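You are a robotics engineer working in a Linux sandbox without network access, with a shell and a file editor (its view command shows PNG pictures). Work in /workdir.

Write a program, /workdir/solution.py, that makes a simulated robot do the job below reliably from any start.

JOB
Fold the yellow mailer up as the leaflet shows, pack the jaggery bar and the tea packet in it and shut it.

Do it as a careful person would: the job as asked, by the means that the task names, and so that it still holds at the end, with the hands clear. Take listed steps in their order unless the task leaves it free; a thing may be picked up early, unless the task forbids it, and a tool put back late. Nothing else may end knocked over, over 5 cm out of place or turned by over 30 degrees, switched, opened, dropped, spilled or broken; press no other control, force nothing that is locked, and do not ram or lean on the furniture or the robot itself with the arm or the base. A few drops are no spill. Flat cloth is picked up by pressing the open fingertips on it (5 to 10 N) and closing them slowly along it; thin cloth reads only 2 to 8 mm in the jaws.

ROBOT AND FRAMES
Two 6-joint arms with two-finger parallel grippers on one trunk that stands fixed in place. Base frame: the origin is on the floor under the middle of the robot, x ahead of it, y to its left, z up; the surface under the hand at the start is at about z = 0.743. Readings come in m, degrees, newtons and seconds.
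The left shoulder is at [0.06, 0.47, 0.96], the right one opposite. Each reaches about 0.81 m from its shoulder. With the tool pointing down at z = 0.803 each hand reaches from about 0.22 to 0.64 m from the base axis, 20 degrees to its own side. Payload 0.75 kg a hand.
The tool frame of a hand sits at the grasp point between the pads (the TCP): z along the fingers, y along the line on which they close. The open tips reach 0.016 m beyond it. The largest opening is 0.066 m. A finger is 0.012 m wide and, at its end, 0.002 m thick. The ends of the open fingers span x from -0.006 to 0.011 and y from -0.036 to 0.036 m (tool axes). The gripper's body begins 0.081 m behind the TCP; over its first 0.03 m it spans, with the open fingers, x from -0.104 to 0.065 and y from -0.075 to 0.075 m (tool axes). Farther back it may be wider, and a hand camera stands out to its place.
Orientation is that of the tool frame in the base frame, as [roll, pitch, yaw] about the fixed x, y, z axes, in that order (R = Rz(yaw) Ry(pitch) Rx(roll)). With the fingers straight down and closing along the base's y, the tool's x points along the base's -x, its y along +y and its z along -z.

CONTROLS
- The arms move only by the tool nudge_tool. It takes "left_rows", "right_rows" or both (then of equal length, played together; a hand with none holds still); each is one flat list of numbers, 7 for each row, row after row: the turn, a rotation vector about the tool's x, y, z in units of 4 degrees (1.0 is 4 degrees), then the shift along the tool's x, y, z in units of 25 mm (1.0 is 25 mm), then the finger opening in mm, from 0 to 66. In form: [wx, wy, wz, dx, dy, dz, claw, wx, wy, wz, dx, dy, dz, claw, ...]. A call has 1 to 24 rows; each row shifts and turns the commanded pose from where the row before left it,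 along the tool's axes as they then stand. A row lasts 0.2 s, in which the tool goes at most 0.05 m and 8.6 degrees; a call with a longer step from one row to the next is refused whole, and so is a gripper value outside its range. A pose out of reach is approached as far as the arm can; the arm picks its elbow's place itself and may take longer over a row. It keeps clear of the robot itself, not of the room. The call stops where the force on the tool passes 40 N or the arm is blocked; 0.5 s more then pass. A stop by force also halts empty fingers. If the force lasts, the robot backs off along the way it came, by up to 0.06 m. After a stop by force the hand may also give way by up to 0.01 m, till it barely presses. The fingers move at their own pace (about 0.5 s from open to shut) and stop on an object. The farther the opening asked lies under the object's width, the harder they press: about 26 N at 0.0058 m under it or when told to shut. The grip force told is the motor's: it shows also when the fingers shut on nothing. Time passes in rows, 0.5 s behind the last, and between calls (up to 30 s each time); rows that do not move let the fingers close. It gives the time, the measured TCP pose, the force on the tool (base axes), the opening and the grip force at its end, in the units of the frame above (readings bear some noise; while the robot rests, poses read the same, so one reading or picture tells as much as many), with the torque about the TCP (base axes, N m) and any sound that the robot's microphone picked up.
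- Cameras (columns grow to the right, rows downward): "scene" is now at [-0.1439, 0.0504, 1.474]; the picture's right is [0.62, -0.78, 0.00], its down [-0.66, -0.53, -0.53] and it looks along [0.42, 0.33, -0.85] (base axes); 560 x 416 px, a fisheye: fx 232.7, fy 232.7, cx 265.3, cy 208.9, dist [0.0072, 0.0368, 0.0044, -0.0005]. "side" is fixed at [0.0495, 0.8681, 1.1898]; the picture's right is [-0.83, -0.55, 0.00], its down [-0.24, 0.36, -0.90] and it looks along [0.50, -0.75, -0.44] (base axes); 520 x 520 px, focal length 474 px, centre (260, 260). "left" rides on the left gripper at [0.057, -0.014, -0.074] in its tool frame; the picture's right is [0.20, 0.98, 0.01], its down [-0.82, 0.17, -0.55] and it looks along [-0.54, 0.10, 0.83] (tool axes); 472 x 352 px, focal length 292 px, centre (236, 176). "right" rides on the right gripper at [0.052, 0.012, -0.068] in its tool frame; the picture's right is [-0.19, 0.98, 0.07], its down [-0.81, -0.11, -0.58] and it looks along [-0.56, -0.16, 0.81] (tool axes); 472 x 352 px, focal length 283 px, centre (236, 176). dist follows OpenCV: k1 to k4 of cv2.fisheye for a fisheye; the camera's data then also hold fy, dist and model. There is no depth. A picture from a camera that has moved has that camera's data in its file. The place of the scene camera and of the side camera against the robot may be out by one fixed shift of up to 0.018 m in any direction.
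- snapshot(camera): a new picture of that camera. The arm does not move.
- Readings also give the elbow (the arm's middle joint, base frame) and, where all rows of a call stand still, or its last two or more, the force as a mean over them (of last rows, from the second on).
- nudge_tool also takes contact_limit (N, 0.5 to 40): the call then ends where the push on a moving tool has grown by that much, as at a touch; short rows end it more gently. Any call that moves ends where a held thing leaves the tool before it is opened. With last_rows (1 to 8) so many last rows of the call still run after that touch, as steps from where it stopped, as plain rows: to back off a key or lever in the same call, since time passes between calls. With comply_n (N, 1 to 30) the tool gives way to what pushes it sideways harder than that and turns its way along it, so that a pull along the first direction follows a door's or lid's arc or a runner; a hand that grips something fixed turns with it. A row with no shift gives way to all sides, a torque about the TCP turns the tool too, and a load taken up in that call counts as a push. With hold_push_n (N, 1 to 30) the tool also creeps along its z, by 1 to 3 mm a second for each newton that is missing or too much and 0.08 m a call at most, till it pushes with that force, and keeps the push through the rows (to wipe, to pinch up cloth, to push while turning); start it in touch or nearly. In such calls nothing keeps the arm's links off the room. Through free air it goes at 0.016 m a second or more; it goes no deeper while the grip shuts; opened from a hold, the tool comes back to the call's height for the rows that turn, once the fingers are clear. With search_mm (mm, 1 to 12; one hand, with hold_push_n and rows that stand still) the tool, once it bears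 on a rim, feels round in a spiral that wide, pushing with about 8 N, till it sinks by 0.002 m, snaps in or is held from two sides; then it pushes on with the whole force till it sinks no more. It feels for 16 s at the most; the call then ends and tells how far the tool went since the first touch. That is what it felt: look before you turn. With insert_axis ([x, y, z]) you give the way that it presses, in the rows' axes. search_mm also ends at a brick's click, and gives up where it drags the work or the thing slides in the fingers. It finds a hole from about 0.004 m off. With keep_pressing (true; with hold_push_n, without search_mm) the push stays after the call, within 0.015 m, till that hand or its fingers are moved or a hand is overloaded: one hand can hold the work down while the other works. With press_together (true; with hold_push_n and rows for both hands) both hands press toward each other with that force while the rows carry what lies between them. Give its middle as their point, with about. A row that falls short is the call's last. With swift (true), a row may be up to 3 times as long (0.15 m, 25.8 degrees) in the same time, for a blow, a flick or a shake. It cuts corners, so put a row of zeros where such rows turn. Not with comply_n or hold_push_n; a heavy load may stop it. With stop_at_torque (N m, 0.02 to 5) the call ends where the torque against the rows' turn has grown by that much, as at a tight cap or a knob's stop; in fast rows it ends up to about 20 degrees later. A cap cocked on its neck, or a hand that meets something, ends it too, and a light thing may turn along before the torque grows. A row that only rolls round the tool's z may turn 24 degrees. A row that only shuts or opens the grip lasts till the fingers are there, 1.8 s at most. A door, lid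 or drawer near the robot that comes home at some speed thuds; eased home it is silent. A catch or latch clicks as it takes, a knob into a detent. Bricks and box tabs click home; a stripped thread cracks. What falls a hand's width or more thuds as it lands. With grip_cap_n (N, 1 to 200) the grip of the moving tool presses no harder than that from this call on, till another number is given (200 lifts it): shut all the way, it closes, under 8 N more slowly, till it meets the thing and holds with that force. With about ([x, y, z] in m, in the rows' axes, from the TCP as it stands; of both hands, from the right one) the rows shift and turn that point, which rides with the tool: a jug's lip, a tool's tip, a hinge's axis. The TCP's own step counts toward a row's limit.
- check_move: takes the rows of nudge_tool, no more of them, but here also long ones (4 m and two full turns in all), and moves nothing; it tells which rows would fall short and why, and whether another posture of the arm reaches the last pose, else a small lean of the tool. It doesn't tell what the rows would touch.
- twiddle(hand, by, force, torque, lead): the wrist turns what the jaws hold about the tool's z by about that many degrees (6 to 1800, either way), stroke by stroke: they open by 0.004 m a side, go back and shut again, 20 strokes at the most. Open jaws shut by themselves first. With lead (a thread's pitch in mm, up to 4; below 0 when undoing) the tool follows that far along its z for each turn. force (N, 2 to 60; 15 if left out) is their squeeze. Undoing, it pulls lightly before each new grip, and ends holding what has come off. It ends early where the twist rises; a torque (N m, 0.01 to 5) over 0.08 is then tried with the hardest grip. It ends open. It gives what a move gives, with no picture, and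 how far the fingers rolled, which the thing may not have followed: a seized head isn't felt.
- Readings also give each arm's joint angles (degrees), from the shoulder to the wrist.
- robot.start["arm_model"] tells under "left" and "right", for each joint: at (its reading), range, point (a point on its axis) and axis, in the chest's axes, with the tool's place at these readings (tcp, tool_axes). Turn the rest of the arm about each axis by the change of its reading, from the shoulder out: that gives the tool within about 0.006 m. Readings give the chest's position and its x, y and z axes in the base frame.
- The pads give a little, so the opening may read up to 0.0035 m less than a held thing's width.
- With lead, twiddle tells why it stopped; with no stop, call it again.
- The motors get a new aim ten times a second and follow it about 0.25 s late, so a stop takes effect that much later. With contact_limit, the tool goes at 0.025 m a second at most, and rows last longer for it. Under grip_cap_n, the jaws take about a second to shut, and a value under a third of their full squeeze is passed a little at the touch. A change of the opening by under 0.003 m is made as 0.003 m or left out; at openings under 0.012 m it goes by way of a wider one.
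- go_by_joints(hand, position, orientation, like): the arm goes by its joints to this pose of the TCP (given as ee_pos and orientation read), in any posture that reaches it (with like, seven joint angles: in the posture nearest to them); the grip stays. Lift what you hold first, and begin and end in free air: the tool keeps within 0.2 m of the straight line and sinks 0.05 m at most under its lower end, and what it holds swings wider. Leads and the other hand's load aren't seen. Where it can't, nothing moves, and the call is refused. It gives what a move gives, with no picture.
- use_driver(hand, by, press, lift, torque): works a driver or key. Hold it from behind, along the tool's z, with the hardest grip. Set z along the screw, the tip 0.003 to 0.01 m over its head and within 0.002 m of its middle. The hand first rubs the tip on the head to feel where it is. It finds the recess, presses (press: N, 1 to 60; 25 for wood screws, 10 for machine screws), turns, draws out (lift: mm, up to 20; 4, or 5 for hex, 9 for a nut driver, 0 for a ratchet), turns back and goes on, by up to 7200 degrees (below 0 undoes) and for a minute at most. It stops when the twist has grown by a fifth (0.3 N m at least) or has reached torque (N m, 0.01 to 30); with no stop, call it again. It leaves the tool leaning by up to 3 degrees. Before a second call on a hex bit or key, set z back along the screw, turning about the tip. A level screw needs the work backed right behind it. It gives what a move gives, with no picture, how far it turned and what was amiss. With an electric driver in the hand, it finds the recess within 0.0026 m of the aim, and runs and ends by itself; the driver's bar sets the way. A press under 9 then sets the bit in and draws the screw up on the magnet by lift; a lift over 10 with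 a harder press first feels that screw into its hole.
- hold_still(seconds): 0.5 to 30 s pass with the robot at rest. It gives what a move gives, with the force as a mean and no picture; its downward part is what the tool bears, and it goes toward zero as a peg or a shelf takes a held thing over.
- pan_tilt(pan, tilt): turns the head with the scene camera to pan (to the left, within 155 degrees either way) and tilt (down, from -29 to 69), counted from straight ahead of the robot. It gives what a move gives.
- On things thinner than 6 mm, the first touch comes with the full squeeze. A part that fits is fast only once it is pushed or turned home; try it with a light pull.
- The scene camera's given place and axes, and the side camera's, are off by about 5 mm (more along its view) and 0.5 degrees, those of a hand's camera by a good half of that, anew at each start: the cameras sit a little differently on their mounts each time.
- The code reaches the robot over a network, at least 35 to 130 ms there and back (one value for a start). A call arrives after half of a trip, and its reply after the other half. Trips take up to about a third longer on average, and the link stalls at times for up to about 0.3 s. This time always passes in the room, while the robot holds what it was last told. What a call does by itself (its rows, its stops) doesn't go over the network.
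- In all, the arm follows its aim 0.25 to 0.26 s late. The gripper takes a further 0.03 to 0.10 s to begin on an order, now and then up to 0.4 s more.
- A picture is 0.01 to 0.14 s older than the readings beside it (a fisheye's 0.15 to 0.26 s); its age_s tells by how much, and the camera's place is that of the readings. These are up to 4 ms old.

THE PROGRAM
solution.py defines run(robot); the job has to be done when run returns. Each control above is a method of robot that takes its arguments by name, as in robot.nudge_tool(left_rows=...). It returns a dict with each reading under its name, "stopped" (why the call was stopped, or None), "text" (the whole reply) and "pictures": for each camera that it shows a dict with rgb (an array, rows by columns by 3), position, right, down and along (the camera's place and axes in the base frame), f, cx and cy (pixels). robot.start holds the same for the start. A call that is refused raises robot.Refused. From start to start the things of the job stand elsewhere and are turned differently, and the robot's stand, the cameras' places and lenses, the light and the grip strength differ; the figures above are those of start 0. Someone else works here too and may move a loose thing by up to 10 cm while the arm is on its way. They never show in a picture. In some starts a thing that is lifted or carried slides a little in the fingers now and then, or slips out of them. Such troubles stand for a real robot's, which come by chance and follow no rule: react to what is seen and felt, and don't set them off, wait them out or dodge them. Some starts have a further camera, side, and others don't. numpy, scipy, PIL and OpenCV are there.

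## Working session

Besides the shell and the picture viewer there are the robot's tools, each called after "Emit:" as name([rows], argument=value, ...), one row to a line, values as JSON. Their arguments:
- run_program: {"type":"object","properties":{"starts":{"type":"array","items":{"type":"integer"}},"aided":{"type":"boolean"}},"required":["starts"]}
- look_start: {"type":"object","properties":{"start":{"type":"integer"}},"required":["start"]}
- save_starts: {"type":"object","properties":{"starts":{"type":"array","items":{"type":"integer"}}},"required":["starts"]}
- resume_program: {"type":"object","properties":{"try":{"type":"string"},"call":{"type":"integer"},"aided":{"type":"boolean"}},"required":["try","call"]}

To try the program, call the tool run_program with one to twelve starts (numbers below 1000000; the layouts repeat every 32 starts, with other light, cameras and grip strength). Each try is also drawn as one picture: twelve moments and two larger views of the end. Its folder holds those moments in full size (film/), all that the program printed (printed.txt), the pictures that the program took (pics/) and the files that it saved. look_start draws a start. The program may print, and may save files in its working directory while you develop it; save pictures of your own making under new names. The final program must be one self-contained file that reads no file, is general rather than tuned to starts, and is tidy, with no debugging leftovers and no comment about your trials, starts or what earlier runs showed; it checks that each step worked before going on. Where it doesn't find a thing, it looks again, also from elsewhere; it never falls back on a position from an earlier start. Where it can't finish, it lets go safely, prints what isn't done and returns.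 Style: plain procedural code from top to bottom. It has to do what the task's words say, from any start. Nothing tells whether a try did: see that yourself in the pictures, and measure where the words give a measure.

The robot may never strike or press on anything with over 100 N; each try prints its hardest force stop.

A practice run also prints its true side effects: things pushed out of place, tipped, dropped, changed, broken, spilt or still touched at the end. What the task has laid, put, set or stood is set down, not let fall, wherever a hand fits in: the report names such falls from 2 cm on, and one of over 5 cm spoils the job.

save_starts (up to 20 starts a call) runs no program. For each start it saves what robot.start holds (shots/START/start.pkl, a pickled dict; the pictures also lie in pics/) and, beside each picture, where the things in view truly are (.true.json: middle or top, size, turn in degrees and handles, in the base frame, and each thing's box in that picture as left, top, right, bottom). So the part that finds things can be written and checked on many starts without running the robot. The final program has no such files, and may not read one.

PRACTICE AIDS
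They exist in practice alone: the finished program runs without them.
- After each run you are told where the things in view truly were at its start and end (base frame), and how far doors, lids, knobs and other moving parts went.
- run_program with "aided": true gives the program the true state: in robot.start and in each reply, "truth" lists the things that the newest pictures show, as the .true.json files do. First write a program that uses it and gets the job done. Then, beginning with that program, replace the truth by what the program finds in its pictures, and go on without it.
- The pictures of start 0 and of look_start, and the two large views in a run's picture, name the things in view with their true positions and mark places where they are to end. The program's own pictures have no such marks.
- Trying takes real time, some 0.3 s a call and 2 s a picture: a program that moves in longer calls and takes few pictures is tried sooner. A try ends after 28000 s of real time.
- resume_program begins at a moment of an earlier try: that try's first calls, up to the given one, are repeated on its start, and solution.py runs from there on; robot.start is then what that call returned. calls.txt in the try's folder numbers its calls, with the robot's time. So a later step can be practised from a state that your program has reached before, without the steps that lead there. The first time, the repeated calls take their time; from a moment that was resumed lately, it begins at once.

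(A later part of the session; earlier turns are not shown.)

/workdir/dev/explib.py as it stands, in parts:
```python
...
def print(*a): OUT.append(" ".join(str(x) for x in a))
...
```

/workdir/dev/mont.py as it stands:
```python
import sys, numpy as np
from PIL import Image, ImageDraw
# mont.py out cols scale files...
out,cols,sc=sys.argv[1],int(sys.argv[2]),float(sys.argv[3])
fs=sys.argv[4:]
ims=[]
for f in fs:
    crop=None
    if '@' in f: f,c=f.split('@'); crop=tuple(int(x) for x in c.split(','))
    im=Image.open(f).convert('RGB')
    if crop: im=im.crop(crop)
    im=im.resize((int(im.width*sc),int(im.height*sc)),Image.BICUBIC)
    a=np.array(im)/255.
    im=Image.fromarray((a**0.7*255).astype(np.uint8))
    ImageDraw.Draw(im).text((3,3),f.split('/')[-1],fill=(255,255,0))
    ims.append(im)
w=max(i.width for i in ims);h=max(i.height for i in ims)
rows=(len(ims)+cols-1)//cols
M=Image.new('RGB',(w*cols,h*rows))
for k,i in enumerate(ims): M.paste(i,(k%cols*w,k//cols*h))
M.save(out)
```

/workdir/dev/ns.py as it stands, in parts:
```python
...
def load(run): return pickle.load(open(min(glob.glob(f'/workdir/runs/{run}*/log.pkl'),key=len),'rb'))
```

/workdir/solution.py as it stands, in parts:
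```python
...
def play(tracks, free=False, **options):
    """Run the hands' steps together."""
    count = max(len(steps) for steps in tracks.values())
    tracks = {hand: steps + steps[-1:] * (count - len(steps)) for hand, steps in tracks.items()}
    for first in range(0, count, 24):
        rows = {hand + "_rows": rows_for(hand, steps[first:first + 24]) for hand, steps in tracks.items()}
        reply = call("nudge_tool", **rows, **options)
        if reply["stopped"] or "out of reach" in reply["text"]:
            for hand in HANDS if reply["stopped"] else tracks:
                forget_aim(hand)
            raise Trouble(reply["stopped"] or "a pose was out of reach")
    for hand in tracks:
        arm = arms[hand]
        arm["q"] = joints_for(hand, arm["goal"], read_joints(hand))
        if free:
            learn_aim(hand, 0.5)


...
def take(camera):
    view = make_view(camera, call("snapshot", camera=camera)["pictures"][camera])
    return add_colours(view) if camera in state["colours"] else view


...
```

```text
truly, at the start (base frame, m): yellow mailer middle [0.357, 0.294, 0.735], turned -82.0 degrees; jaggery bar middle [0.426, -0.229, 0.749], turned -2.0 degrees; yellow mailer inside top [0.361, 0.295, 0.737], turned -82.0 degrees; tea packet middle [0.43, -0.125, 0.748], turned 176.0 degrees; yellow mailer back wall middle [0.447, 0.307, 0.735], turned to -0.0 degrees (shut 90.0, open 0.0); yellow mailer lid middle [0.536, 0.32, 0.735], turned to -0.0 degrees (shut 90.0, open 0.0); yellow mailer right back ear middle [0.462, 0.192, 0.735], turned to 0.0 degrees (shut 90.0, open 0.0); yellow mailer left back ear middle [0.43, 0.422, 0.735], turned to 0.0 degrees (shut 90.0, open 0.0); parcel tray middle [0.419, -0.185, 0.74], turned -4.0 degrees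; yellow mailer right outer wall middle [0.374, 0.17, 0.735], turned to -0.0 degrees (shut 90.0, open 0.0); yellow mailer left outer wall middle [0.339, 0.419, 0.735], turned to -0.0 degrees (shut 90.0, open 0.0); yellow mailer right inner wall middle [0.384, 0.099, 0.735], turned to 0.0 degrees (shut 90.0, open 0.0); yellow mailer right lid wing middle [0.552, 0.215, 0.735], turned to 0.0 degrees (shut 90.0, open 0.0); yellow mailer left lid wing middle [0.522, 0.425, 0.735], turned to 0.0 degrees (shut 90.0, open 0.0); yellow mailer front wall middle [0.266, 0.282, 0.735], turned to 0.0 degrees (shut 90.0, open 0.0); yellow mailer right wall top middle [0.379, 0.134, 0.735], turned to 0.0 degrees (shut 90.0, open 0.0)
truly, at the end (base frame, m): yellow mailer middle [0.356, 0.055, 0.735], turned 1.0 degrees; jaggery bar middle [0.357, 0.071, 0.748], turned 2.0 degrees; yellow mailer inside top [0.356, 0.059, 0.737], turned 1.0 degrees; tea packet middle [0.359, 0.075, 0.769], turned -178.0 degrees; napkin middle [0.592, -0.311, 0.757], its own corners [[0.592, -0.292, 0.734], [0.586, -0.411, 0.742], [0.623, -0.426, 0.734], [0.663, -0.191, 0.734]], 30% lying open; parcel tray middle [0.419, -0.185, 0.74], turned -4.0 degrees; yellow mailer back wall middle [0.355, 0.113, 0.768], turned to 91.0 degrees (shut 90.0, open 0.0); yellow mailer left back ear middle [0.265, 0.086, 0.766], turned to 89.5 degrees (shut 90.0, open 0.0); yellow mailer right back ear middle [0.445, 0.088, 0.766], turned to 89.5 degrees (shut 90.0, open 0.0); yellow mailer lid middle [0.356, 0.055, 0.798], turned to 91.3 degrees (shut 90.0, open 0.0); yellow mailer left wall top middle [0.266, 0.054, 0.801], turned to 79.5 degrees (shut 90.0, open 0.0)
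truly, parts that move: yellow mailer back wall turns from 90 (shut) to 0 (open) degrees: -0 at the start, -0 to 152.7 on the way, 91 at the end; yellow mailer lid turns from 90 (shut) to 0 (open) degrees: -0 at the start, -43.6 to 91.4 on the way, 91.3 at the end; yellow mailer right back ear turns from 90 (shut) to 0 (open) degrees: 0 at the start, -46.7 to 172 on the way, 89.5 at the end; yellow mailer left back ear turns from 90 (shut) to 0 (open) degrees: 0 at the start, -41.3 to 172 on the way, 89.5 at the end; yellow mailer right outer wall turns from 90 (shut) to 0 (open) degrees: -0 at the start, -0 to 90.4 on the way, 89.7 at the end; yellow mailer left outer wall turns from 90 (shut) to 0 (open) degrees: -0 at the start, -0 to 90.4 on the way, 89.7 at the end; yellow mailer right inner wall turns from 90 (shut) to 0 (open) degrees: 0 at the start, 0 to 110.1 on the way, 99.1 at the end; yellow mailer right lid wing turns from 90 (shut) to 0 (open) degrees: 0 at the start, 0 to 172 on the way, 98 at the end
The mailer is folded, packed and shut.

start 29850: the program ran to its end; ended at 843 s after 422 calls; force stops 0; side effects: none; picture: runs/074_start29850/film.png
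truly, at the start (base frame, m): yellow mailer middle [0.382, 0.149, 0.745], turned -75.0 degrees; jaggery bar middle [0.522, -0.239, 0.757], turned 60.0 degrees; yellow mailer inside top [0.385, 0.15, 0.747], turned -75.0 degrees; tea packet middle [0.443, -0.193, 0.757], turned -120.0 degrees; yellow mailer back wall middle [0.47, 0.173, 0.745], turned to -0.0 degrees (shut 90.0, open 0.0); yellow mailer front wall middle [0.293, 0.126, 0.745], turned to 0.0 degrees (shut 90.0, open 0.0); yellow mailer right outer wall middle [0.414, 0.028, 0.745], turned to -0.0 degrees (shut 90.0, open 0.0); yellow mailer right back ear middle [0.498, 0.06, 0.745], turned to 0.0 degrees (shut 90.0, open 0.0); yellow mailer right front ear middle [0.324, 0.014, 0.745], turned to -0.0 degrees (shut 90.0, open 0.0); yellow mailer right wall top middle [0.423, -0.007, 0.745], turned to 0.0 degrees (shut 90.0, open 0.0); yellow mailer left outer wall middle [0.35, 0.271, 0.745], turned to -0.0 degrees (shut 90.0, open 0.0); yellow mailer left back ear middle [0.439, 0.285, 0.745], turned to 0.0 degrees (shut 90.0, open 0.0); parcel tray middle [0.483, -0.216, 0.75], turned 60.0 degrees; yellow mailer left front ear middle [0.265, 0.239, 0.745], turned to -0.0 degrees (shut 90.0, open 0.0); yellow mailer lid middle [0.557, 0.195, 0.745], turned to -0.0 degrees (shut 90.0, open 0.0); yellow mailer right inner wall middle [0.432, -0.041, 0.745], turned to 0.0 degrees (shut 90.0, open 0.0)
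truly, at the end (base frame, m): yellow mailer middle [0.367, 0.054, 0.745], turned 0.0 degrees; jaggery bar middle [0.366, 0.071, 0.756], turned -179.0 degrees; yellow mailer inside top [0.367, 0.058, 0.747], turned 0.0 degrees; tea packet middle [0.366, 0.072, 0.776], turned 1.0 degrees; napkin middle [0.589, -0.42, 0.767], its own corners [[0.592, -0.402, 0.744], [0.569, -0.518, 0.752], [0.603, -0.538, 0.744], [0.677, -0.312, 0.744]], 30% lying open; parcel tray middle [0.482, -0.217, 0.75], turned 60.0 degrees; yellow mailer back wall middle [0.367, 0.112, 0.778], turned to 91.0 degrees (shut 90.0, open 0.0); yellow mailer left back ear middle [0.277, 0.085, 0.776], turned to 89.5 degrees (shut 90.0, open 0.0); yellow mailer right back ear middle [0.457, 0.086, 0.776], turned to 89.5 degrees (shut 90.0, open 0.0); yellow mailer lid middle [0.367, 0.054, 0.808], turned to 91.3 degrees (shut 90.0, open 0.0); yellow mailer left wall top middle [0.277, 0.053, 0.811], turned to 79.5 degrees (shut 90.0, open 0.0)
truly, parts that move: yellow mailer back wall turns from 90 (shut) to 0 (open) degrees: -0 at the start, -0 to 152.2 on the way, 91 at the end; yellow mailer front wall turns from 90 (shut) to 0 (open) degrees: 0 at the start, 0 to 102.7 on the way, 89.4 at the end; yellow mailer right outer wall turns from 90 (shut) to 0 (open) degrees: -0 at the start, -0 to 90.4 on the way, 89.7 at the end; yellow mailer right back ear turns from 90 (shut) to 0 (open) degrees: 0 at the start, -44.9 to 172 on the way, 89.5 at the end; yellow mailer right front ear turns from 90 (shut) to 0 (open) degrees: -0 at the start, -0 to 172 on the way, 89.5 at the end; yellow mailer right wall top turns from 90 (shut) to 0 (open) degrees: 0 at the start, -0.6 to 97.9 on the way, 79.8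 at the end; yellow mailer left outer wall turns from 90 (shut) to 0 (open) degrees: -0 at the start, -0 to 90.4 on the way, 89.7 at the end; yellow mailer left back ear turns from 90 (shut) to 0 (open) degrees: 0 at the start, -40.4 to 172 on the way, 89.5 at the end
The mailer is folded, packed and shut.

start 611224: the program ran to its end; ended at 920 s after 491 calls; force stops 0; side effects: none; picture: runs/074_start611224/film.png
truly, at the start (base frame, m): yellow mailer middle [0.45, 0.142, 0.733], turned -43.0 degrees; jaggery bar middle [0.411, -0.257, 0.745], turned -90.0 degrees; yellow mailer inside top [0.452, 0.145, 0.735], turned -43.0 degrees; tea packet middle [0.466, -0.179, 0.746], turned 101.0 degrees; parcel tray middle [0.439, -0.218, 0.738], turned 144.0 degrees; yellow mailer left front ear middle [0.303, 0.155, 0.733], turned to -0.0 degrees (shut 90.0, open 0.0); yellow mailer left outer wall middle [0.357, 0.228, 0.733], turned to -0.0 degrees (shut 90.0, open 0.0); yellow mailer right front ear middle [0.474, -0.003, 0.733], turned to -0.0 degrees (shut 90.0, open 0.0); yellow mailer left wall top middle [0.331, 0.252, 0.733], turned to -0.0 degrees (shut 90.0, open 0.0); yellow mailer front wall middle [0.388, 0.075, 0.733], turned to 0.0 degrees (shut 90.0, open 0.0); yellow mailer left inner wall middle [0.305, 0.276, 0.733], turned to 0.0 degrees (shut 90.0, open 0.0); yellow mailer left back ear middle [0.426, 0.287, 0.733], turned to 0.0 degrees (shut 90.0, open 0.0); yellow mailer back wall middle [0.512, 0.21, 0.733], turned to -0.0 degrees (shut 90.0, open 0.0); yellow mailer right outer wall middle [0.542, 0.057, 0.733], turned to -0.0 degrees (shut 90.0, open 0.0); yellow mailer right wall top middle [0.569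, 0.032, 0.733], turned to 0.0 degrees (shut 90.0, open 0.0); yellow mailer right inner wall middle [0.595, 0.009, 0.733], turned to 0.0 degrees (shut 90.0, open 0.0)
truly, at the end (base frame, m): yellow mailer middle [0.36, 0.049, 0.733], turned 0.0 degrees; jaggery bar middle [0.357, 0.04, 0.744], turned 0.0 degrees; yellow mailer inside top [0.36, 0.053, 0.735], turned 0.0 degrees; tea packet middle [0.361, 0.075, 0.758], turned -180.0 degrees; parcel tray middle [0.437, -0.22, 0.738], turned 144.0 degrees; napkin middle [0.631, -0.378, 0.755], its own corners [[0.633, -0.36, 0.732], [0.613, -0.477, 0.74], [0.648, -0.496, 0.732], [0.715, -0.268, 0.732]], 30% lying open; yellow mailer back wall middle [0.361, 0.108, 0.766], turned to 91.0 degrees (shut 90.0, open 0.0); yellow mailer left back ear middle [0.27, 0.082, 0.764], turned to 89.5 degrees (shut 90.0, open 0.0); yellow mailer right back ear middle [0.451, 0.081, 0.764], turned to 89.5 degrees (shut 90.0, open 0.0); yellow mailer lid middle [0.36, 0.05, 0.796], turned to 91.3 degrees (shut 90.0, open 0.0)
truly, parts that move: yellow mailer left front ear turns from 90 (shut) to 0 (open) degrees: -0 at the start, -0 to 172 on the way, 89.5 at the end; yellow mailer left outer wall turns from 90 (shut) to 0 (open) degrees: -0 at the start, -0.2 to 90.4 on the way, 89.7 at the end; yellow mailer right front ear turns from 90 (shut) to 0 (open) degrees: -0 at the start, -0 to 172 on the way, 89.5 at the end; yellow mailer left wall top turns from 90 (shut) to 0 (open) degrees: -0 at the start, -0.5 to 97.8 on the way, 80 at the end; yellow mailer front wall turns from 90 (shut) to 0 (open) degrees: 0 at the start, 0 to 102.5 on the way, 89.4 at the end; yellow mailer left inner wall turns from 90 (shut) to 0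 (open) degrees: 0 at the start, -0.4 to 111.1 on the way, 99.2 at the end; yellow mailer left back ear turns from 90 (shut) to 0 (open) degrees: 0 at the start, -41.6 to 172 on the way, 89.5 at the end; yellow mailer back wall turns from 90 (shut) to 0 (open) degrees: -0 at the start, -0 to 152.6 on the way, 91 at the end
Trouble in packing the jaggery bar and the tea packet: stopped in row 6 (right hand): the held thing left the tool; the commanded pose is now the measured one
Trouble in packing the jaggery bar and the tea packet: stopped in row 8 (right hand): the held thing left the tool; the commanded pose is now the measured one
The mailer is folded, packed and shut.
```

```bash
cd /workdir; diff <(sed -n '/^def choose_grasp/,/^def tuck_in/p' bak/solution_069.py) <(sed -n '/^def choose_grasp/,/^def tuck_in/p' solution.py); for s in 820916 611224 26383; do echo == $s; ls runs/074_start$s/pics | grep png | tail -32 | tr '\n' ' ' | sed 's/.png//g'; echo; done; sed -n 395,470p runs/074_start820916/calls.txt | sed 's/nudge_tool/n/;s/snapshot/SNAP/;s/ s / /' | tr '\n' ';'; echo; sed -n 400,462p runs/074_start611224/calls.txt | sed 's/nudge_tool/n/;s/snapshot/SNAP/;s/ s / /' | tr '\n' ';'; grep -n "def stow_way" -A10 solution.py
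```

```text
== 820916
403_scene 412_scene 414_scene 424_scene 426_scene 429_right 432_right 437_scene 442_scene 445_scene 446_scene 449_right 452_right 457_scene 464_scene 467_right 470_right 475_scene 479_scene 482_scene 483_scene 486_right 488_right 493_scene 501_scene 502_scene 504_scene 506_scene 514_scene 524_scene 527_scene 530_left 
== 611224
373_scene 375_scene 388_scene 391_scene 404_scene 413_scene 415_scene 425_scene 427_scene 430_right 433_right 442_scene 444_scene 445_scene 448_right 451_right 456_right 461_scene 468_scene 470_scene 471_scene 474_right 477_right 482_scene 490_scene 491_scene 493_scene 495_scene 502_scene 512_scene 515_scene 518_left 
== 26383
347_scene 349_scene 358_scene 361_scene 363_scene 378_scene 381_scene 394_scene 403_scene 405_scene 416_scene 418_scene 421_right 424_right 429_scene 439_scene 442_right 444_right 453_scene 455_scene 456_scene 459_right 461_right 466_scene 477_scene 478_scene 480_scene 482_scene 493_scene 503_scene 506_scene 509_left 
395 745.9 n;396 746.0 SNAP;397 748.1 n;398 749.2 hold_still;399 749.3 SNAP;400 754.8 n;401 755.5 n;402 755.6 SNAP;403 756.8 n;404 757.7 n;405 759.5 n;406 762.1 n;407 762.2 SNAP;408 764.5 n;409 765.2 n;410 766.0 n;411 767.8 n;412 768.0 SNAP;413 773.5 n;414 774.9 n;415 774.9 SNAP;416 775.3 SNAP;417 778.1 n;418 779.1 hold_still;419 779.2 SNAP;420 784.7 n;421 787.5 n;422 787.5 SNAP;423 788.8 n;424 789.6 n;425 791.3 n;426 793.9 n;427 794.0 SNAP;428 796.3 n;429 798.5 n;430 799.8 n;431 803.9 n;432 809.3 n;433 810.7 n;434 810.7 SNAP;435 813.5 n;436 814.6 hold_still;437 814.6 SNAP;438 820.2 n;439 823.6 n;440 823.6 SNAP;441 824.9 n;442 825.8 n;443 827.7 n;444 831.1 n;445 831.2 SNAP;446 833.4 n;447 834.7 n;448 836.5 n;449 836.6 SNAP;450 842.1 n;451 843.5 n;452 843.5 SNAP;453 843.8 SNAP;454 847.3 n;455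 848.4 hold_still;456 848.5 SNAP;457 852.2 n;458 852.3 SNAP;459 853.5 n;460 854.4 n;461 856.2 n;462 859.6 n;463 859.7 SNAP;464 862.0 n;465 862.8 n;466 864.6 n;467 865.9 n;468 869.7 n;469 875.1 n;470 876.5 n;
400 755.1 n;401 756.2 hold_still;402 756.3 SNAP;403 758.8 n;404 759.6 n;405 759.6 SNAP;406 760.8 n;407 762.0 n;408 764.6 n;409 765.4 n;410 766.4 n;411 768.5 n;412 769.8 n;413 771.6 n;414 771.7 SNAP;415 775.4 n;416 775.4 SNAP;417 775.8 SNAP;418 779.0 n;419 780.0 hold_still;420 780.1 SNAP;421 785.1 n;422 786.2 hold_still;423 786.3 SNAP;424 787.9 n;425 788.7 n;426 789.7 n;427 790.5 n;428 790.5 SNAP;429 792.0 n;430 793.3 n;431 795.1 n;432 798.9 n;433 799.0 SNAP;434 802.1 n;435 803.4 n;436 807.0 n;437 809.2 n;438 810.5 n;439 812.3 n;440 812.4 SNAP;441 815.8 n;442 815.9 SNAP;443 816.2 SNAP;444 820.4 n;445 821.5 hold_still;446 821.5 SNAP;447 823.2 n;448 824.0 n;449 824.1 SNAP;450 825.3 n;451 826.6 n;452 828.4 n;453 831.5 n;454 831.6 SNAP;455 833.9 n;456 834.6 n;457 836.4 n;458 837.3 n;459 841.1 n;460 846.5 n;461 847.9 n;462 847.9 SNAP;1551:def stow_way(height, lean, flip):
1552-    """Down into the mailer, tipped forwards so that the hand passes under the tuck flap and clears the lid."""
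1553-    R = rot_y(np.radians(-10)) @ rot_z(flip * np.pi / 2) @ attitude(0, lean, 0)
1554-    return dict(over=[(at((x, 0, z), R), 0) for x, z in ((-90, 120), (-15, 100), (-12, 60))],
1555-                down=[(at((x, 0, z), R), 0) for x, z in ((14, height + 14), (17, height))])
1556-
1557-
1558-def viewing_pose(hand, target, R, distance):
1559-    """The pose with tool axes R in which the hand's camera sees the target between the fingers' ends."""
1560-    eye = arms[hand]["mount"][:3, 3]
1561-    return frame(target - R @ (eye - unit(eye) * distance), R)
```

View /workdir/runs/074_start611224/film.png

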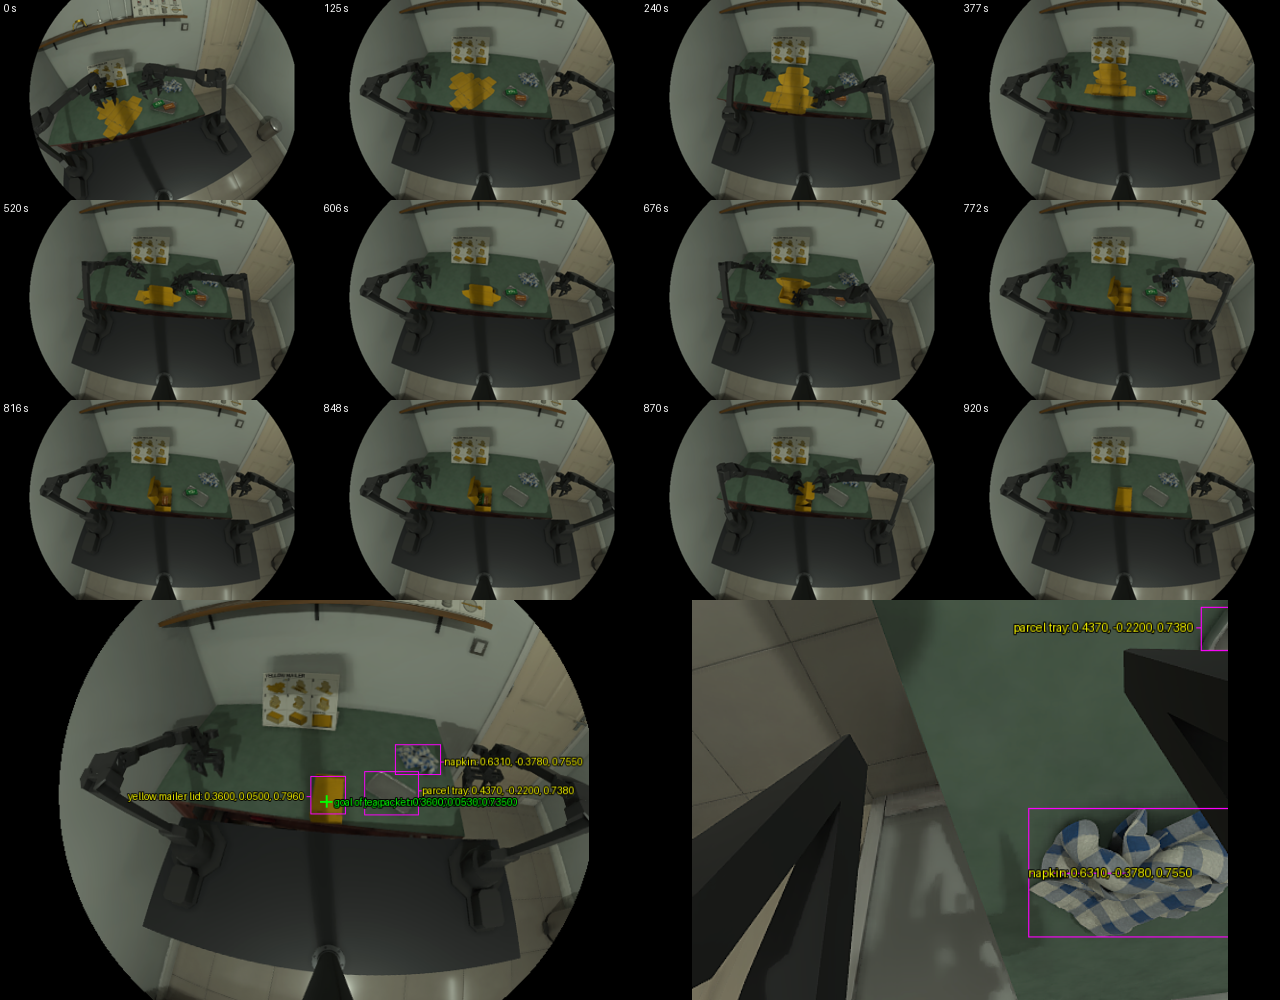

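```bash
cd /workdir && A=runs/074_start820916/pics B=runs/074_start611224/pics; C=@230,110,460,280; python3 dev/mont.py /tmp/m2.png 4 1.5 $A/426_scene.png$C $A/437_scene.png$C $A/445_scene.png$C $A/457_scene.png$C $A/464_scene.png$C $A/475_scene.png$C $A/482_scene.png$C $A/501_scene.png$C $B/427_scene.png$C $B/444_scene.png$C $B/461_scene.png$C $B/470_scene.png$C; sed -n '/^def call/,/^def settle/p' src/b_move.py | head -150
```

```text
def call(name, **arguments):
    """Use one of the robot's controls, and keep its readings."""
    try:
        reply = getattr(state["robot"], name)(**arguments)
    except state["robot"].Refused as refusal:
        for hand in HANDS:
            forget_aim(hand)
        raise Trouble(str(refusal))
    if "left_ee_pos" in reply:
        state["reading"] = reply
    if "click" in reply.get("heard", ""):
        state["clicked"] = True
    return reply


def read_pose(hand):
    """The tip's pose in the base frame, as the motors tell it."""
    r = state["reading"]
    R = Rotation.from_euler("xyz", r[hand + "_orientation"], degrees=True).as_matrix()
    return frame(np.array(r[hand + "_ee_pos"]) * 1000 + R[:, 2] * TCP_TO_TIP, R)


def read_joints(hand):
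    coarse = np.radians(np.delete(state["reading"][hand + "_joint angles"], 2))
    fine = nearest(solve_arm(hand, read_pose(hand)), coarse)
    return coarse if np.abs(fine - coarse).max() > np.radians(0.5) else fine


def pose_at(hand, q):
    """Where the tip truly is in the work frame at these joint readings."""
    return arms[hand]["base"] @ chain(hand, q + arms[hand]["offsets"])[0]


def postures_for(hand, T):
    return solve_arm(hand, inverse(arms[hand]["base"]) @ T) - arms[hand]["offsets"]


def joints_for(hand, T, near):
    return nearest(postures_for(hand, T), near)


def pose(hand):
    return pose_at(hand, read_joints(hand))


def force(hand):
    r = state["reading"]
    return np.array(r.get(hand + "_mean force", r[hand + "_ft_force"]))


def droop(hand, q):
    """How far the hand's weight turns each joint."""
    tip, axes, points = chain(hand, q)
    weight_at = tip[:3, 3] - tip[:3, 2] * 126
    return SAG * np.einsum("ij,ij->i", np.cross(weight_at - points, [0, 0, -1]), axes)


def forget_aim(hand):
    """After a stop the robot's command starts anew from where the arm is."""
    arm, q = arms[hand], read_joints(hand)
    arm.update(q=q, goal=pose_at(hand, q), aim=chain(hand, q - droop(hand, q))[0], lead=np.zeros(6),
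               push=np.zeros(3))


def rows_for(hand, steps):
    """Rows that lead through (joints, opening, push) steps, aiming ahead by what friction and load hold back."""
    arm, rows = arms[hand], []
    before = arm["q"] if arm["push"].any() else read_joints(hand)
    for q, opening, push in steps:
        moving = np.abs(q - before) > np.radians(0.06)
        arm["lead"] = np.where(moving, np.sign(q - before) * STICTION, arm["lead"])
        before = np.where(moving, q, before)
        tip, axes, points = chain(hand, q)
        strain = np.cross(axes, tip[:3, 3] - points) @ push / STIFFNESS
        aim = chain(hand, q + arm["lead"] - droop(hand, q) + strain)[0]
        step = inverse(arm["aim"]) @ aim
        excess = max(np.linalg.norm(step[:3, 3]) / 46, np.degrees(np.linalg.norm(turn_of(step[:3, :3]))) / 8.4, 1)
        step = blend(np.eye(4), step, 1 / excess)
        arm.update(aim=arm["aim"] @ step, q=q, opening=opening, push=np.asarray(push, float))
        step = frame((0, 0, TCP_TO_TIP)) @ step @ frame((0, 0, -TCP_TO_TIP))
        rows += [*np.degrees(turn_of(step[:3, :3])) / 4, *step[:3, 3] / 25, np.clip(opening, 0, 66)]
    arm["goal"] = pose_at(hand, arm["q"])
    return [float(v) for v in rows]


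def learn_aim(hand, gain):
    """What a free move fell short by is taken as an error in where the command was believed to be."""
    arm = arms[hand]
    miss = inverse(arm["goal"]) @ pose(hand)
    if np.linalg.norm(miss[:3, 3]) < 25:
        arm["aim"] = arm["aim"] @ blend(np.eye(4), miss, gain)


def play(tracks, free=False, **options):
    """Run the hands' steps together."""
    count = max(len(steps) for steps in tracks.values())
    tracks = {hand: steps + steps[-1:] * (count - len(steps)) for hand, steps in tracks.items()}
    for first in range(0, count, 24):
        rows = {hand + "_rows": rows_for(hand, steps[first:first + 24]) for hand, steps in tracks.items()}
        reply = call("nudge_tool", **rows, **options)
        if reply["stopped"] or "out of reach" in reply["text"]:
            for hand in HANDS if reply["stopped"] else tracks:
                forget_aim(hand)
            raise Trouble(reply["stopped"] or "a pose was out of reach")
    for hand in tracks:
        arm = arms[hand]
        arm["q"] = joints_for(hand, arm["goal"], read_joints(hand))
        if free:
            learn_aim(hand, 0.5)


def row_counts(hand, way, speed):
    poses = [arms[hand]["goal"]] + [point[0] for point in way]
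    moves = [inverse(A) @ B for A, B in zip(poses, poses[1:])]
    return [int(max(np.linalg.norm(M[:3, 3]) / (speed * 0.2), np.degrees(np.linalg.norm(turn_of(M[:3, :3]))) / 5)) + 1
            for M in moves]


def line_steps(hand, way, counts):
    """Steps along straight lines through waypoints (pose, opening[, push])."""
    arm = arms[hand]
    T, q, opening, push = arm["goal"], arm["q"], arm["opening"], arm["push"]
    steps = []
    for point, count in zip(way, counts):
        goal, new_opening = point[:2]
        new_push = np.asarray(point[2], float) if len(point) > 2 else np.zeros(3)
        for t in np.arange(1, count + 1) / count:
            q = joints_for(hand, blend(T, goal, t), q)
            check(joint_margin(q) > 0, "a pose is out of the %s arm's reach" % hand)
            steps.append((q, opening + (new_opening - opening) * t, push + (new_push - push) * t))
        T, opening, push = goal, new_opening, new_push
    return steps


def joint_steps(hand, postures, opening):
    """Steps through these postures, with the joints moving evenly."""
    q, steps = arms[hand]["q"], []
    for goal in postures:
        marks = [chain(hand, q + (goal - q) * t)[0] for t in np.linspace(0, 1, 9)]
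        moves = [inverse(A) @ B for A, B in zip(marks, marks[1:])]
        count = int(8 * max(max(np.linalg.norm(M[:3, 3]) / 30, np.degrees(np.linalg.norm(turn_of(M[:3, :3]))) / 6.5)
                            for M in moves)) + 1
        count = max(count, int(np.degrees(np.abs(goal - q).max()) / 9) + 1)
        steps += [(q + (goal - q) * i / count, opening, np.zeros(3)) for i in range(1, count + 1)]
        q = goal
    return steps


def move_together(ways, speed=100, **options):
    counts = np.max([row_counts(hand, way, speed) for hand, way in ways.items()], axis=0)
```

View /tmp/m2.png

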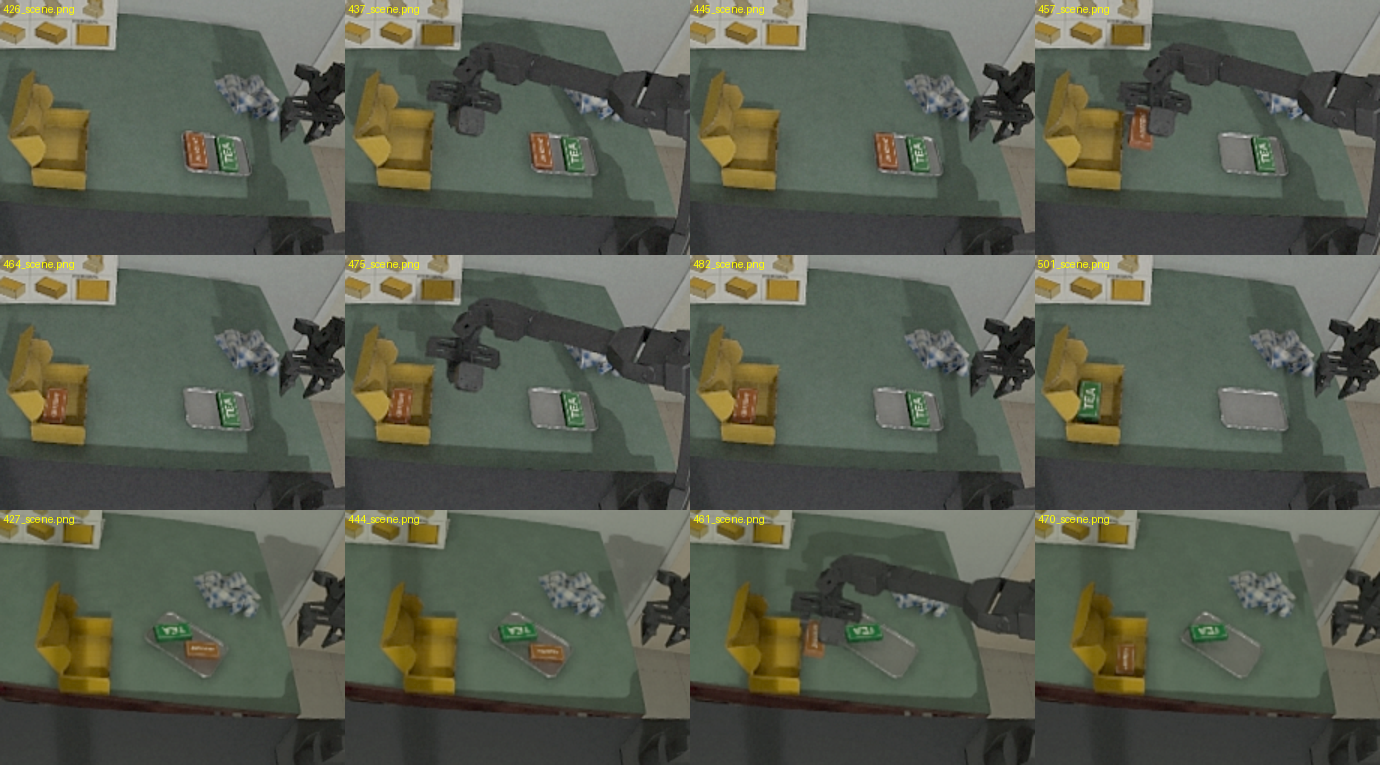

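```bash
cd /workdir/dev && grep -n "^def grip" -A14 ../src/b_move.py; cat > gr.py <<'E'
import glob,pickle,sys
for p in sorted(sum([glob.glob(f'/workdir/runs/{a}*/log.pkl') for a in sys.argv[1:]],[])):
    L=pickle.load(open(p,'rb'))
    for n in range(2,len(L)-2):
        a,b=L[n-1],L[n]
        if a and b and 'taken at' in b['state'] and 'taken at' not in a['state']:
            z=L[n-2];print(p.split('/')[-2],n,'dt %.2f'%(a['time']-z['time']),'w',[round(x['right_width']*1000,1) for x in (z,a,b,L[n+1])],'g',[x['right_finger_force'] for x in (a,b,L[n+1])],b['stopped'] or '')
E
python3 gr.py 064 068 | cut -c1-130
```

```text
064_start146 490 dt 0.80 w [60.9, 51.0, 49.7, 49.7] g [0.1, 6.5, 6.0] 
064_start146 509 dt 1.30 w [65.8, 53.0, 53.0, 53.0] g [7.6, 7.4, 7.5] 
064_start147 399 dt 1.30 w [60.0, 47.5, 47.5, 47.5] g [9.6, 6.6, 6.7] 
064_start147 419 dt 1.40 w [60.5, 48.0, 47.8, 47.8] g [8.3, 7.7, 7.8] 
064_start148 494 dt 1.00 w [65.7, 54.0, 52.4, 52.4] g [0.5, 4.8, 4.8] 
064_start148 518 dt 1.40 w [66.1, 51.7, 51.3, 51.3] g [8.9, 6.8, 7.4] 
064_start149 386 dt 1.40 w [59.3, 46.4, 46.4, 46.4] g [9.4, 6.8, 6.5] 
064_start149 405 dt 0.80 w [61.9, 53.0, 48.6, 48.6] g [0.1, 5.5, 4.9] 
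064_start150 395 dt 1.00 w [60.0, 48.0, 47.7, 47.7] g [0.0, 7.1, 7.2] 
064_start150 412 dt 1.00 w [62.7, 51.2, 48.8, 48.8] g [0.1, 6.9, 6.7] 
064_start151 384 dt 1.30 w [59.8, 48.3, 48.3, 48.3] g [9.5, 7.1, 7.0] 
064_start151 401 dt 1.20 w [61.9, 52.7, 52.7, 52.7] g [6.9, 7.4, 7.6] 
064_start153 390 dt 1.30 w [65.6, 52.6, 52.6, 52.6] g [8.9, 6.3, 6.6] 
064_start153 407 dt 0.90 w [65.6, 55.1, 55.0, 55.0] g [4.4, 4.2, 4.4] 
064_start154 423 dt 1.10 w [62.9, 51.3, 51.3, 51.3] g [4.5, 4.9, 4.9] 
064_start154 445 dt 0.80 w [66.1, 57.4, 55.1, 55.1] g [0.2, 7.3, 7.6] 
064_start155 392 dt 1.00 w [61.0, 49.1, 48.8, 48.8] g [0.2, 6.8, 7.2] 
064_start155 413 dt 1.30 w [62.7, 49.8, 49.8, 49.8] g [8.1, 7.8, 7.7] 
064_start157 420 dt 1.30 w [60.9, 50.5, 50.5, 50.5] g [7.4, 8.2, 8.2] 
064_start157 442 dt 1.30 w [58.9, 47.6, 47.6, 47.6] g [5.3, 4.8, 5.0] 
064_start160 411 dt 1.20 w [62.9, 52.8, 52.8, 52.8] g [4.5, 4.1, 4.2] 
064_start160 431 dt 1.20 w [65.8, 54.6, 54.6, 54.6] g [6.0, 5.4, 5.9] 
068_start178 440 dt 0.80 w [61.9, 52.8, 49.8, 49.8] g [0.2, 8.7, 8.7] 
068_start178 458 dt 1.20 w [65.7, 52.8, 52.8, 52.8] g [8.1, 7.2, 7.6] 
068_start180 392 dt 0.80 w [63.1, 52.4, 52.4, 52.4] g [3.6, 3.9, 4.2] 
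068_start180 413 dt 1.40 w [66.0, 51.7, 51.3, 51.3] g [8.3, 7.6, 7.8] 
068_start186 376 dt 1.30 w [63.1, 51.5, 51.5, 51.5] g [4.9, 4.3, 5.2] 
068_start186 396 dt 1.30 w [66.0, 56.2, 55.5, 55.5] g [1.7, 5.0, 5.3] 
068_start189 455 dt 1.60 w [61.0, 50.4, 50.4, 50.4] g [4.7, 4.5, 5.0] 
068_start189 476 dt 1.30 w [61.4, 47.8, 47.5, 47.5] g [6.8, 6.1, 6.5] 
068_start190 462 dt 1.20 w [62.0, 50.8, 50.8, 50.4] g [6.1, 6.1, 5.6] 
068_start190 480 dt 0.80 w [59.6, 49.6, 48.0, 48.0] g [0.1, 5.1, 4.3] 
068_start192 405 dt 1.00 w [61.6, 53.2, 52.9, 52.9] g [6.0, 5.2, 5.3] 
068_start192 425 dt 1.30 w [65.9, 54.5, 54.5, 54.5] g [6.1, 5.1, 5.5] 
068_start197 394 dt 1.30 w [57.7, 47.0, 47.0, 47.0] g [3.8, 4.3, 4.0] 
068_start197 411 dt 1.40 w [66.1, 51.6, 51.3, 51.3] g [8.7, 7.2, 7.4] 
068_start200 427 dt 1.30 w [60.5, 50.8, 50.8, 50.8] g [3.9, 4.3, 3.9] 
068_start200 447 dt 1.30 w [59.8, 49.9, 49.9, 49.9] g [5.4, 4.6, 5.4] 
068_start201 400 dt 1.40 w [63.0, 51.8, 51.8, 51.8] g [6.0, 6.5, 6.4] 
068_start201 417 dt 1.40 w [60.1, 47.9, 47.5, 47.5] g [9.7, 7.7, 7.4] 
068_start202 417 dt 1.40 w [66.0, 54.0, 53.7, 53.7] g [7.2, 7.4, 7.3] 
068_start202 435 dt 1.40 w [65.7, 51.0, 50.7, 50.7] g [6.9, 6.7, 7.0] 
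068_start216 401 dt 1.30 w [59.0, 47.3, 47.0, 47.0] g [4.5, 4.1, 4.2] 
068_start216 425 dt 1.20 w [62.9, 50.2, 49.9, 49.9] g [4.5, 3.9, 4.5] 
068_start220 443 dt 1.40 w [66.0, 53.5, 53.5, 53.5] g [6.4, 6.6, 7.5] 
068_start220 464 dt 1.40 w [65.5, 52.2, 52.0, 52.0] g [7.1, 7.2, 6.3] 
```

```bash
cd /workdir/dev && grep -n "^def grip" -A14 ../src/*.py | cut -d- -f3-; grep -n "grip(" ../src/*.py | cut -c1-140; grep -n "^def let_go" -A14 ../src/*.py | cut -d- -f3-;  grep -n "^def hold_wall" -A22 ../src/*.py | cut -d- -f3-; grep -n "^def pry(" -A36 ../src/*.py | cut -d- -f3-; cat > gr2.py <<'E'
import glob,pickle,sys,collections,numpy as np
L=pickle.load(open(glob.glob('/workdir/runs/068*/log.pkl')[0],'rb'));print([k for k in L[300]])
E
python3 gr2.py
```

```text
../src/f_ops.py:78:def grip(hand, opening, cap=200, push=(0, 0, 0)):
    arms[hand]["opening"] = opening
    move(hand, [(arms[hand]["goal"], opening, push)], grip_cap_n=cap)


def withdraw(hand, distance=90, height=30):
    """Draw the hand up and back, as far as the arm reaches."""
    T, q, opening = (arms[hand][key] for key in ("goal", "q", "opening"))
    while distance > 0 and joint_margin(joints_for(hand, backed(raised(T, height), distance), q)) < 3:
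        distance -= 10
    move(hand, [(raised(T, height / 2), opening), (backed(raised(T, height), distance), opening)], free=True)


def let_go(hand, distance=60, opening=24):
    grip(hand, opening)
../src/f_ops.py:78:def grip(hand, opening, cap=200, push=(0, 0, 0)):
../src/f_ops.py:92:    grip(hand, opening)
../src/f_ops.py:204:    grip("left", 0, cap, arms["left"]["push"])
../src/f_ops.py:244:    grip(hand, 0)
../src/h_run.py:105:    grip("left", 0)
../src/h_run.py:122:    grip(hand, 0, 20)
../src/h_run.py:161:        grip("left", 14)
../src/h_run.py:170:    grip("left", 36)
../src/h_run.py:255:        grip("left", 0)
../src/h_run.py:266:    grip("left", 0)
../src/h_run.py:328:    grip("right", 0, 6)
../src/h_run.py:340:    grip("right", held + 8)
../src/f_ops.py:91:def let_go(hand, distance=60, opening=24):
    grip(hand, opening)
    withdraw(hand, distance, 10)


def pin_ways(spots, headings, tilt, press):
    """Ways to press the ends of the open fingers on one of these spots of the blank."""
    poses = [raised(at((*spot, CARD), attitude(towards, tilt, 0)), 5 * cos_sin(tilt)[1])
             for towards, spot in product(headings, spots)]
    return [dict(start=[(raised(T, 30), 66)], hover=[(raised(T, 6), 66)], press=[(T, 66), (T, 66, -press * UP)])
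            for T in poses]


def pin(ways):
    """The right hand holds the mailer down with the ends of its open fingers."""
../src/f_ops.py:238:def hold_wall(hand, way):
    """Take a wall between the jaws and lead it on."""
    approach(hand, way)
    work(hand, way["start"], free=True)
    settle(hand, 2)
    work(hand, way["astride"], 60, free=True)
    grip(hand, 0)
    check(1 < width(hand) < 14, "the jaws missed the wall")
    work(hand, way["lead"])
    st(f'held w{width(hand):.1f}', hand) #D


def carry_options(place, holds):
    """These holds, each led on along a route to the place, after the room that it leaves."""
    for room, boxes in routes_to(place):
        for hold in holds:
            route = [inverse(state["box"]) @ box @ end_of(hold["lead"]) for box in boxes]
            way = dict(hold, carry=[(raised(T, 8), 0) for T in route] + [(route[-1], 0)])
            poses = poses_of(way)
            yield min(room, arm_room("left", densely(poses + [raised(backed(poses[-1], 90), 10)]), 34)), way


def carry(place, holds):
../src/f_ops.py:192:def pry(way, cap):
    """Lift a flat panel far enough to leave a gap under its edge. The edge's place is found by touch."""
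    approach("left", way)
    work("left", way["hover"], free=True)
    settle("left")
    work("left", way["touch"], 8)
    st('toe', 'left') #D
    work("left", way["meet"], 8)
    shift = frame((inverse(state["box"]) @ pose("left") - end_of(way["meet"]))[:3, 3])
    way = {name: [(shift @ T, *rest) for T, *rest in stage] for name, stage in way.items()}
    work("left", way["heel"])
    work("left", way["press"])
    grip("left", 0, cap, arms["left"]["push"])
    check(width("left") > 10, "the finger slid over the card's edge")
    work("left", way["lift"])
    st(f'pried w{width("left"):.1f} {shift[:3, 3]}', 'left') #D
    T, opening = arms["left"]["goal"], 66 if width("left") > 48 else 0
    move("left", [(T, 0, -12 * UP), (T, opening, -6 * UP)])
    move("left", [(T, opening), (backed(T, 12), opening), (raised(backed(T, 20), 60), opening)], free=True)
    check(opening, "the finger slid off the card's edge")


def hold_way(side, lean, y, start=None):
    """The jaws go round the front wall, leaning in its plane towards that side, and stand it upright."""
    s, (c, n) = SIDE[side], cos_sin(lean)

    def on_wall(angle):
        steep = max(angle, 78)
        pointing = -c * (swing((0, 0), FRONT, 1, steep) - UP * CARD / 2) - [0, s * n, 0]
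        return at(swing((-HALF_DEPTH, y), FRONT, 36, angle), axes(pointing, -s * inward(FRONT, steep)))

    start = start or fold("front")
    opening = np.interp(start, (55, 90), (56, 34))
    return dict(start=[(backed(on_wall(start), 54), opening)], astride=[(on_wall(start), opening)],
                lead=[(on_wall(a), 0) for a in np.linspace(start, 91, 4)])


['tag', 'stopped', 'text', 'time', 'left_ee_pos', 'left_orientation', 'left_ft_force', 'left_torque', 'left_width', 'left_finger_force', 'left_joint angles', 'left_elbow', 'right_ee_pos', 'right_orientation', 'right_ft_force', 'right_torque', 'right_width', 'right_finger_force', 'right_joint angles', 'right_elbow', "left joints allow a turn about the tool's z of", 'chest position', 'chest axes', 'head pan, tilt', 'truth', 'pictures', 'arms', 'state']
```

```bash
cd /workdir/dev && cat > gr2.py <<'E'
import glob,pickle,sys,collections,numpy as np
C=collections.defaultdict(list)
for p in sorted(sum([glob.glob(f'/workdir/runs/{a}*/log.pkl') for a in sys.argv[1:]],[])):
    L=[e for e in pickle.load(open(p,'rb')) if e and 'left_width' in e and 'arms' in e]
    for a,b,c in zip(L,L[1:],L[2:]):
        for h in ('left','right'):
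            if h in a['arms'] and a['arms'][h]['opening']>5 and b['arms'][h]['opening']==0 and np.abs(a['arms'][h]['goal']-b['arms'][h]['goal']).max()<1:
                C[b['state']['step'],h].append((b[h+'_finger_force'],c[h+'_finger_force'],(b[h+'_width']-c[h+'_width'])*1000))
for k,v in sorted(C.items()):
    v=np.array(v);print(k,len(v),'force at end',np.percentile(v[:,0],[0,10,50,100]),'early',(v[:,0]<v[:,1]/2).sum(),'shut on by',v[v[:,0]<v[:,1]/2,2].round(1))
E
python3 gr2.py 064 068 072
```

```text
(1, 'left') 28 force at end [ 7.5   7.87  8.8  24.2 ] early 0 shut on by []
(2, 'left') 96 force at end [11.3  12.   25.65 33.5 ] early 0 shut on by []
(3, 'left') 130 force at end [ 9.3  18.58 26.45 33.7 ] early 0 shut on by []
(3, 'right') 31 force at end [19.8 22.6 32.8 33.6] early 0 shut on by []
(4, 'left') 98 force at end [ 3.6  15.56 22.35 33.9 ] early 0 shut on by []
(4, 'right') 33 force at end [19.7  23.14 32.6  33.6 ] early 0 shut on by []
(5, 'left') 87 force at end [ 4.8 18.6 27.1 33.5] early 0 shut on by []
(5, 'right') 56 force at end [17.1  19.65 24.65 33.5 ] early 0 shut on by []
(6, 'left') 27 force at end [20.4  22.76 32.9  33.5 ] early 0 shut on by []
(6, 'right') 62 force at end [0.   0.01 5.1  9.7 ] early 17 shut on by [ 1.3  1.6  4.4  0.3  2.4  2.3  0.3  3.   0.7  1.6  0.4 12.   0.   1.3
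 12.  15.   1.5]
(7, 'left') 14 force at end [22.9  23.13 32.7  33.3 ] early 0 shut on by []
```

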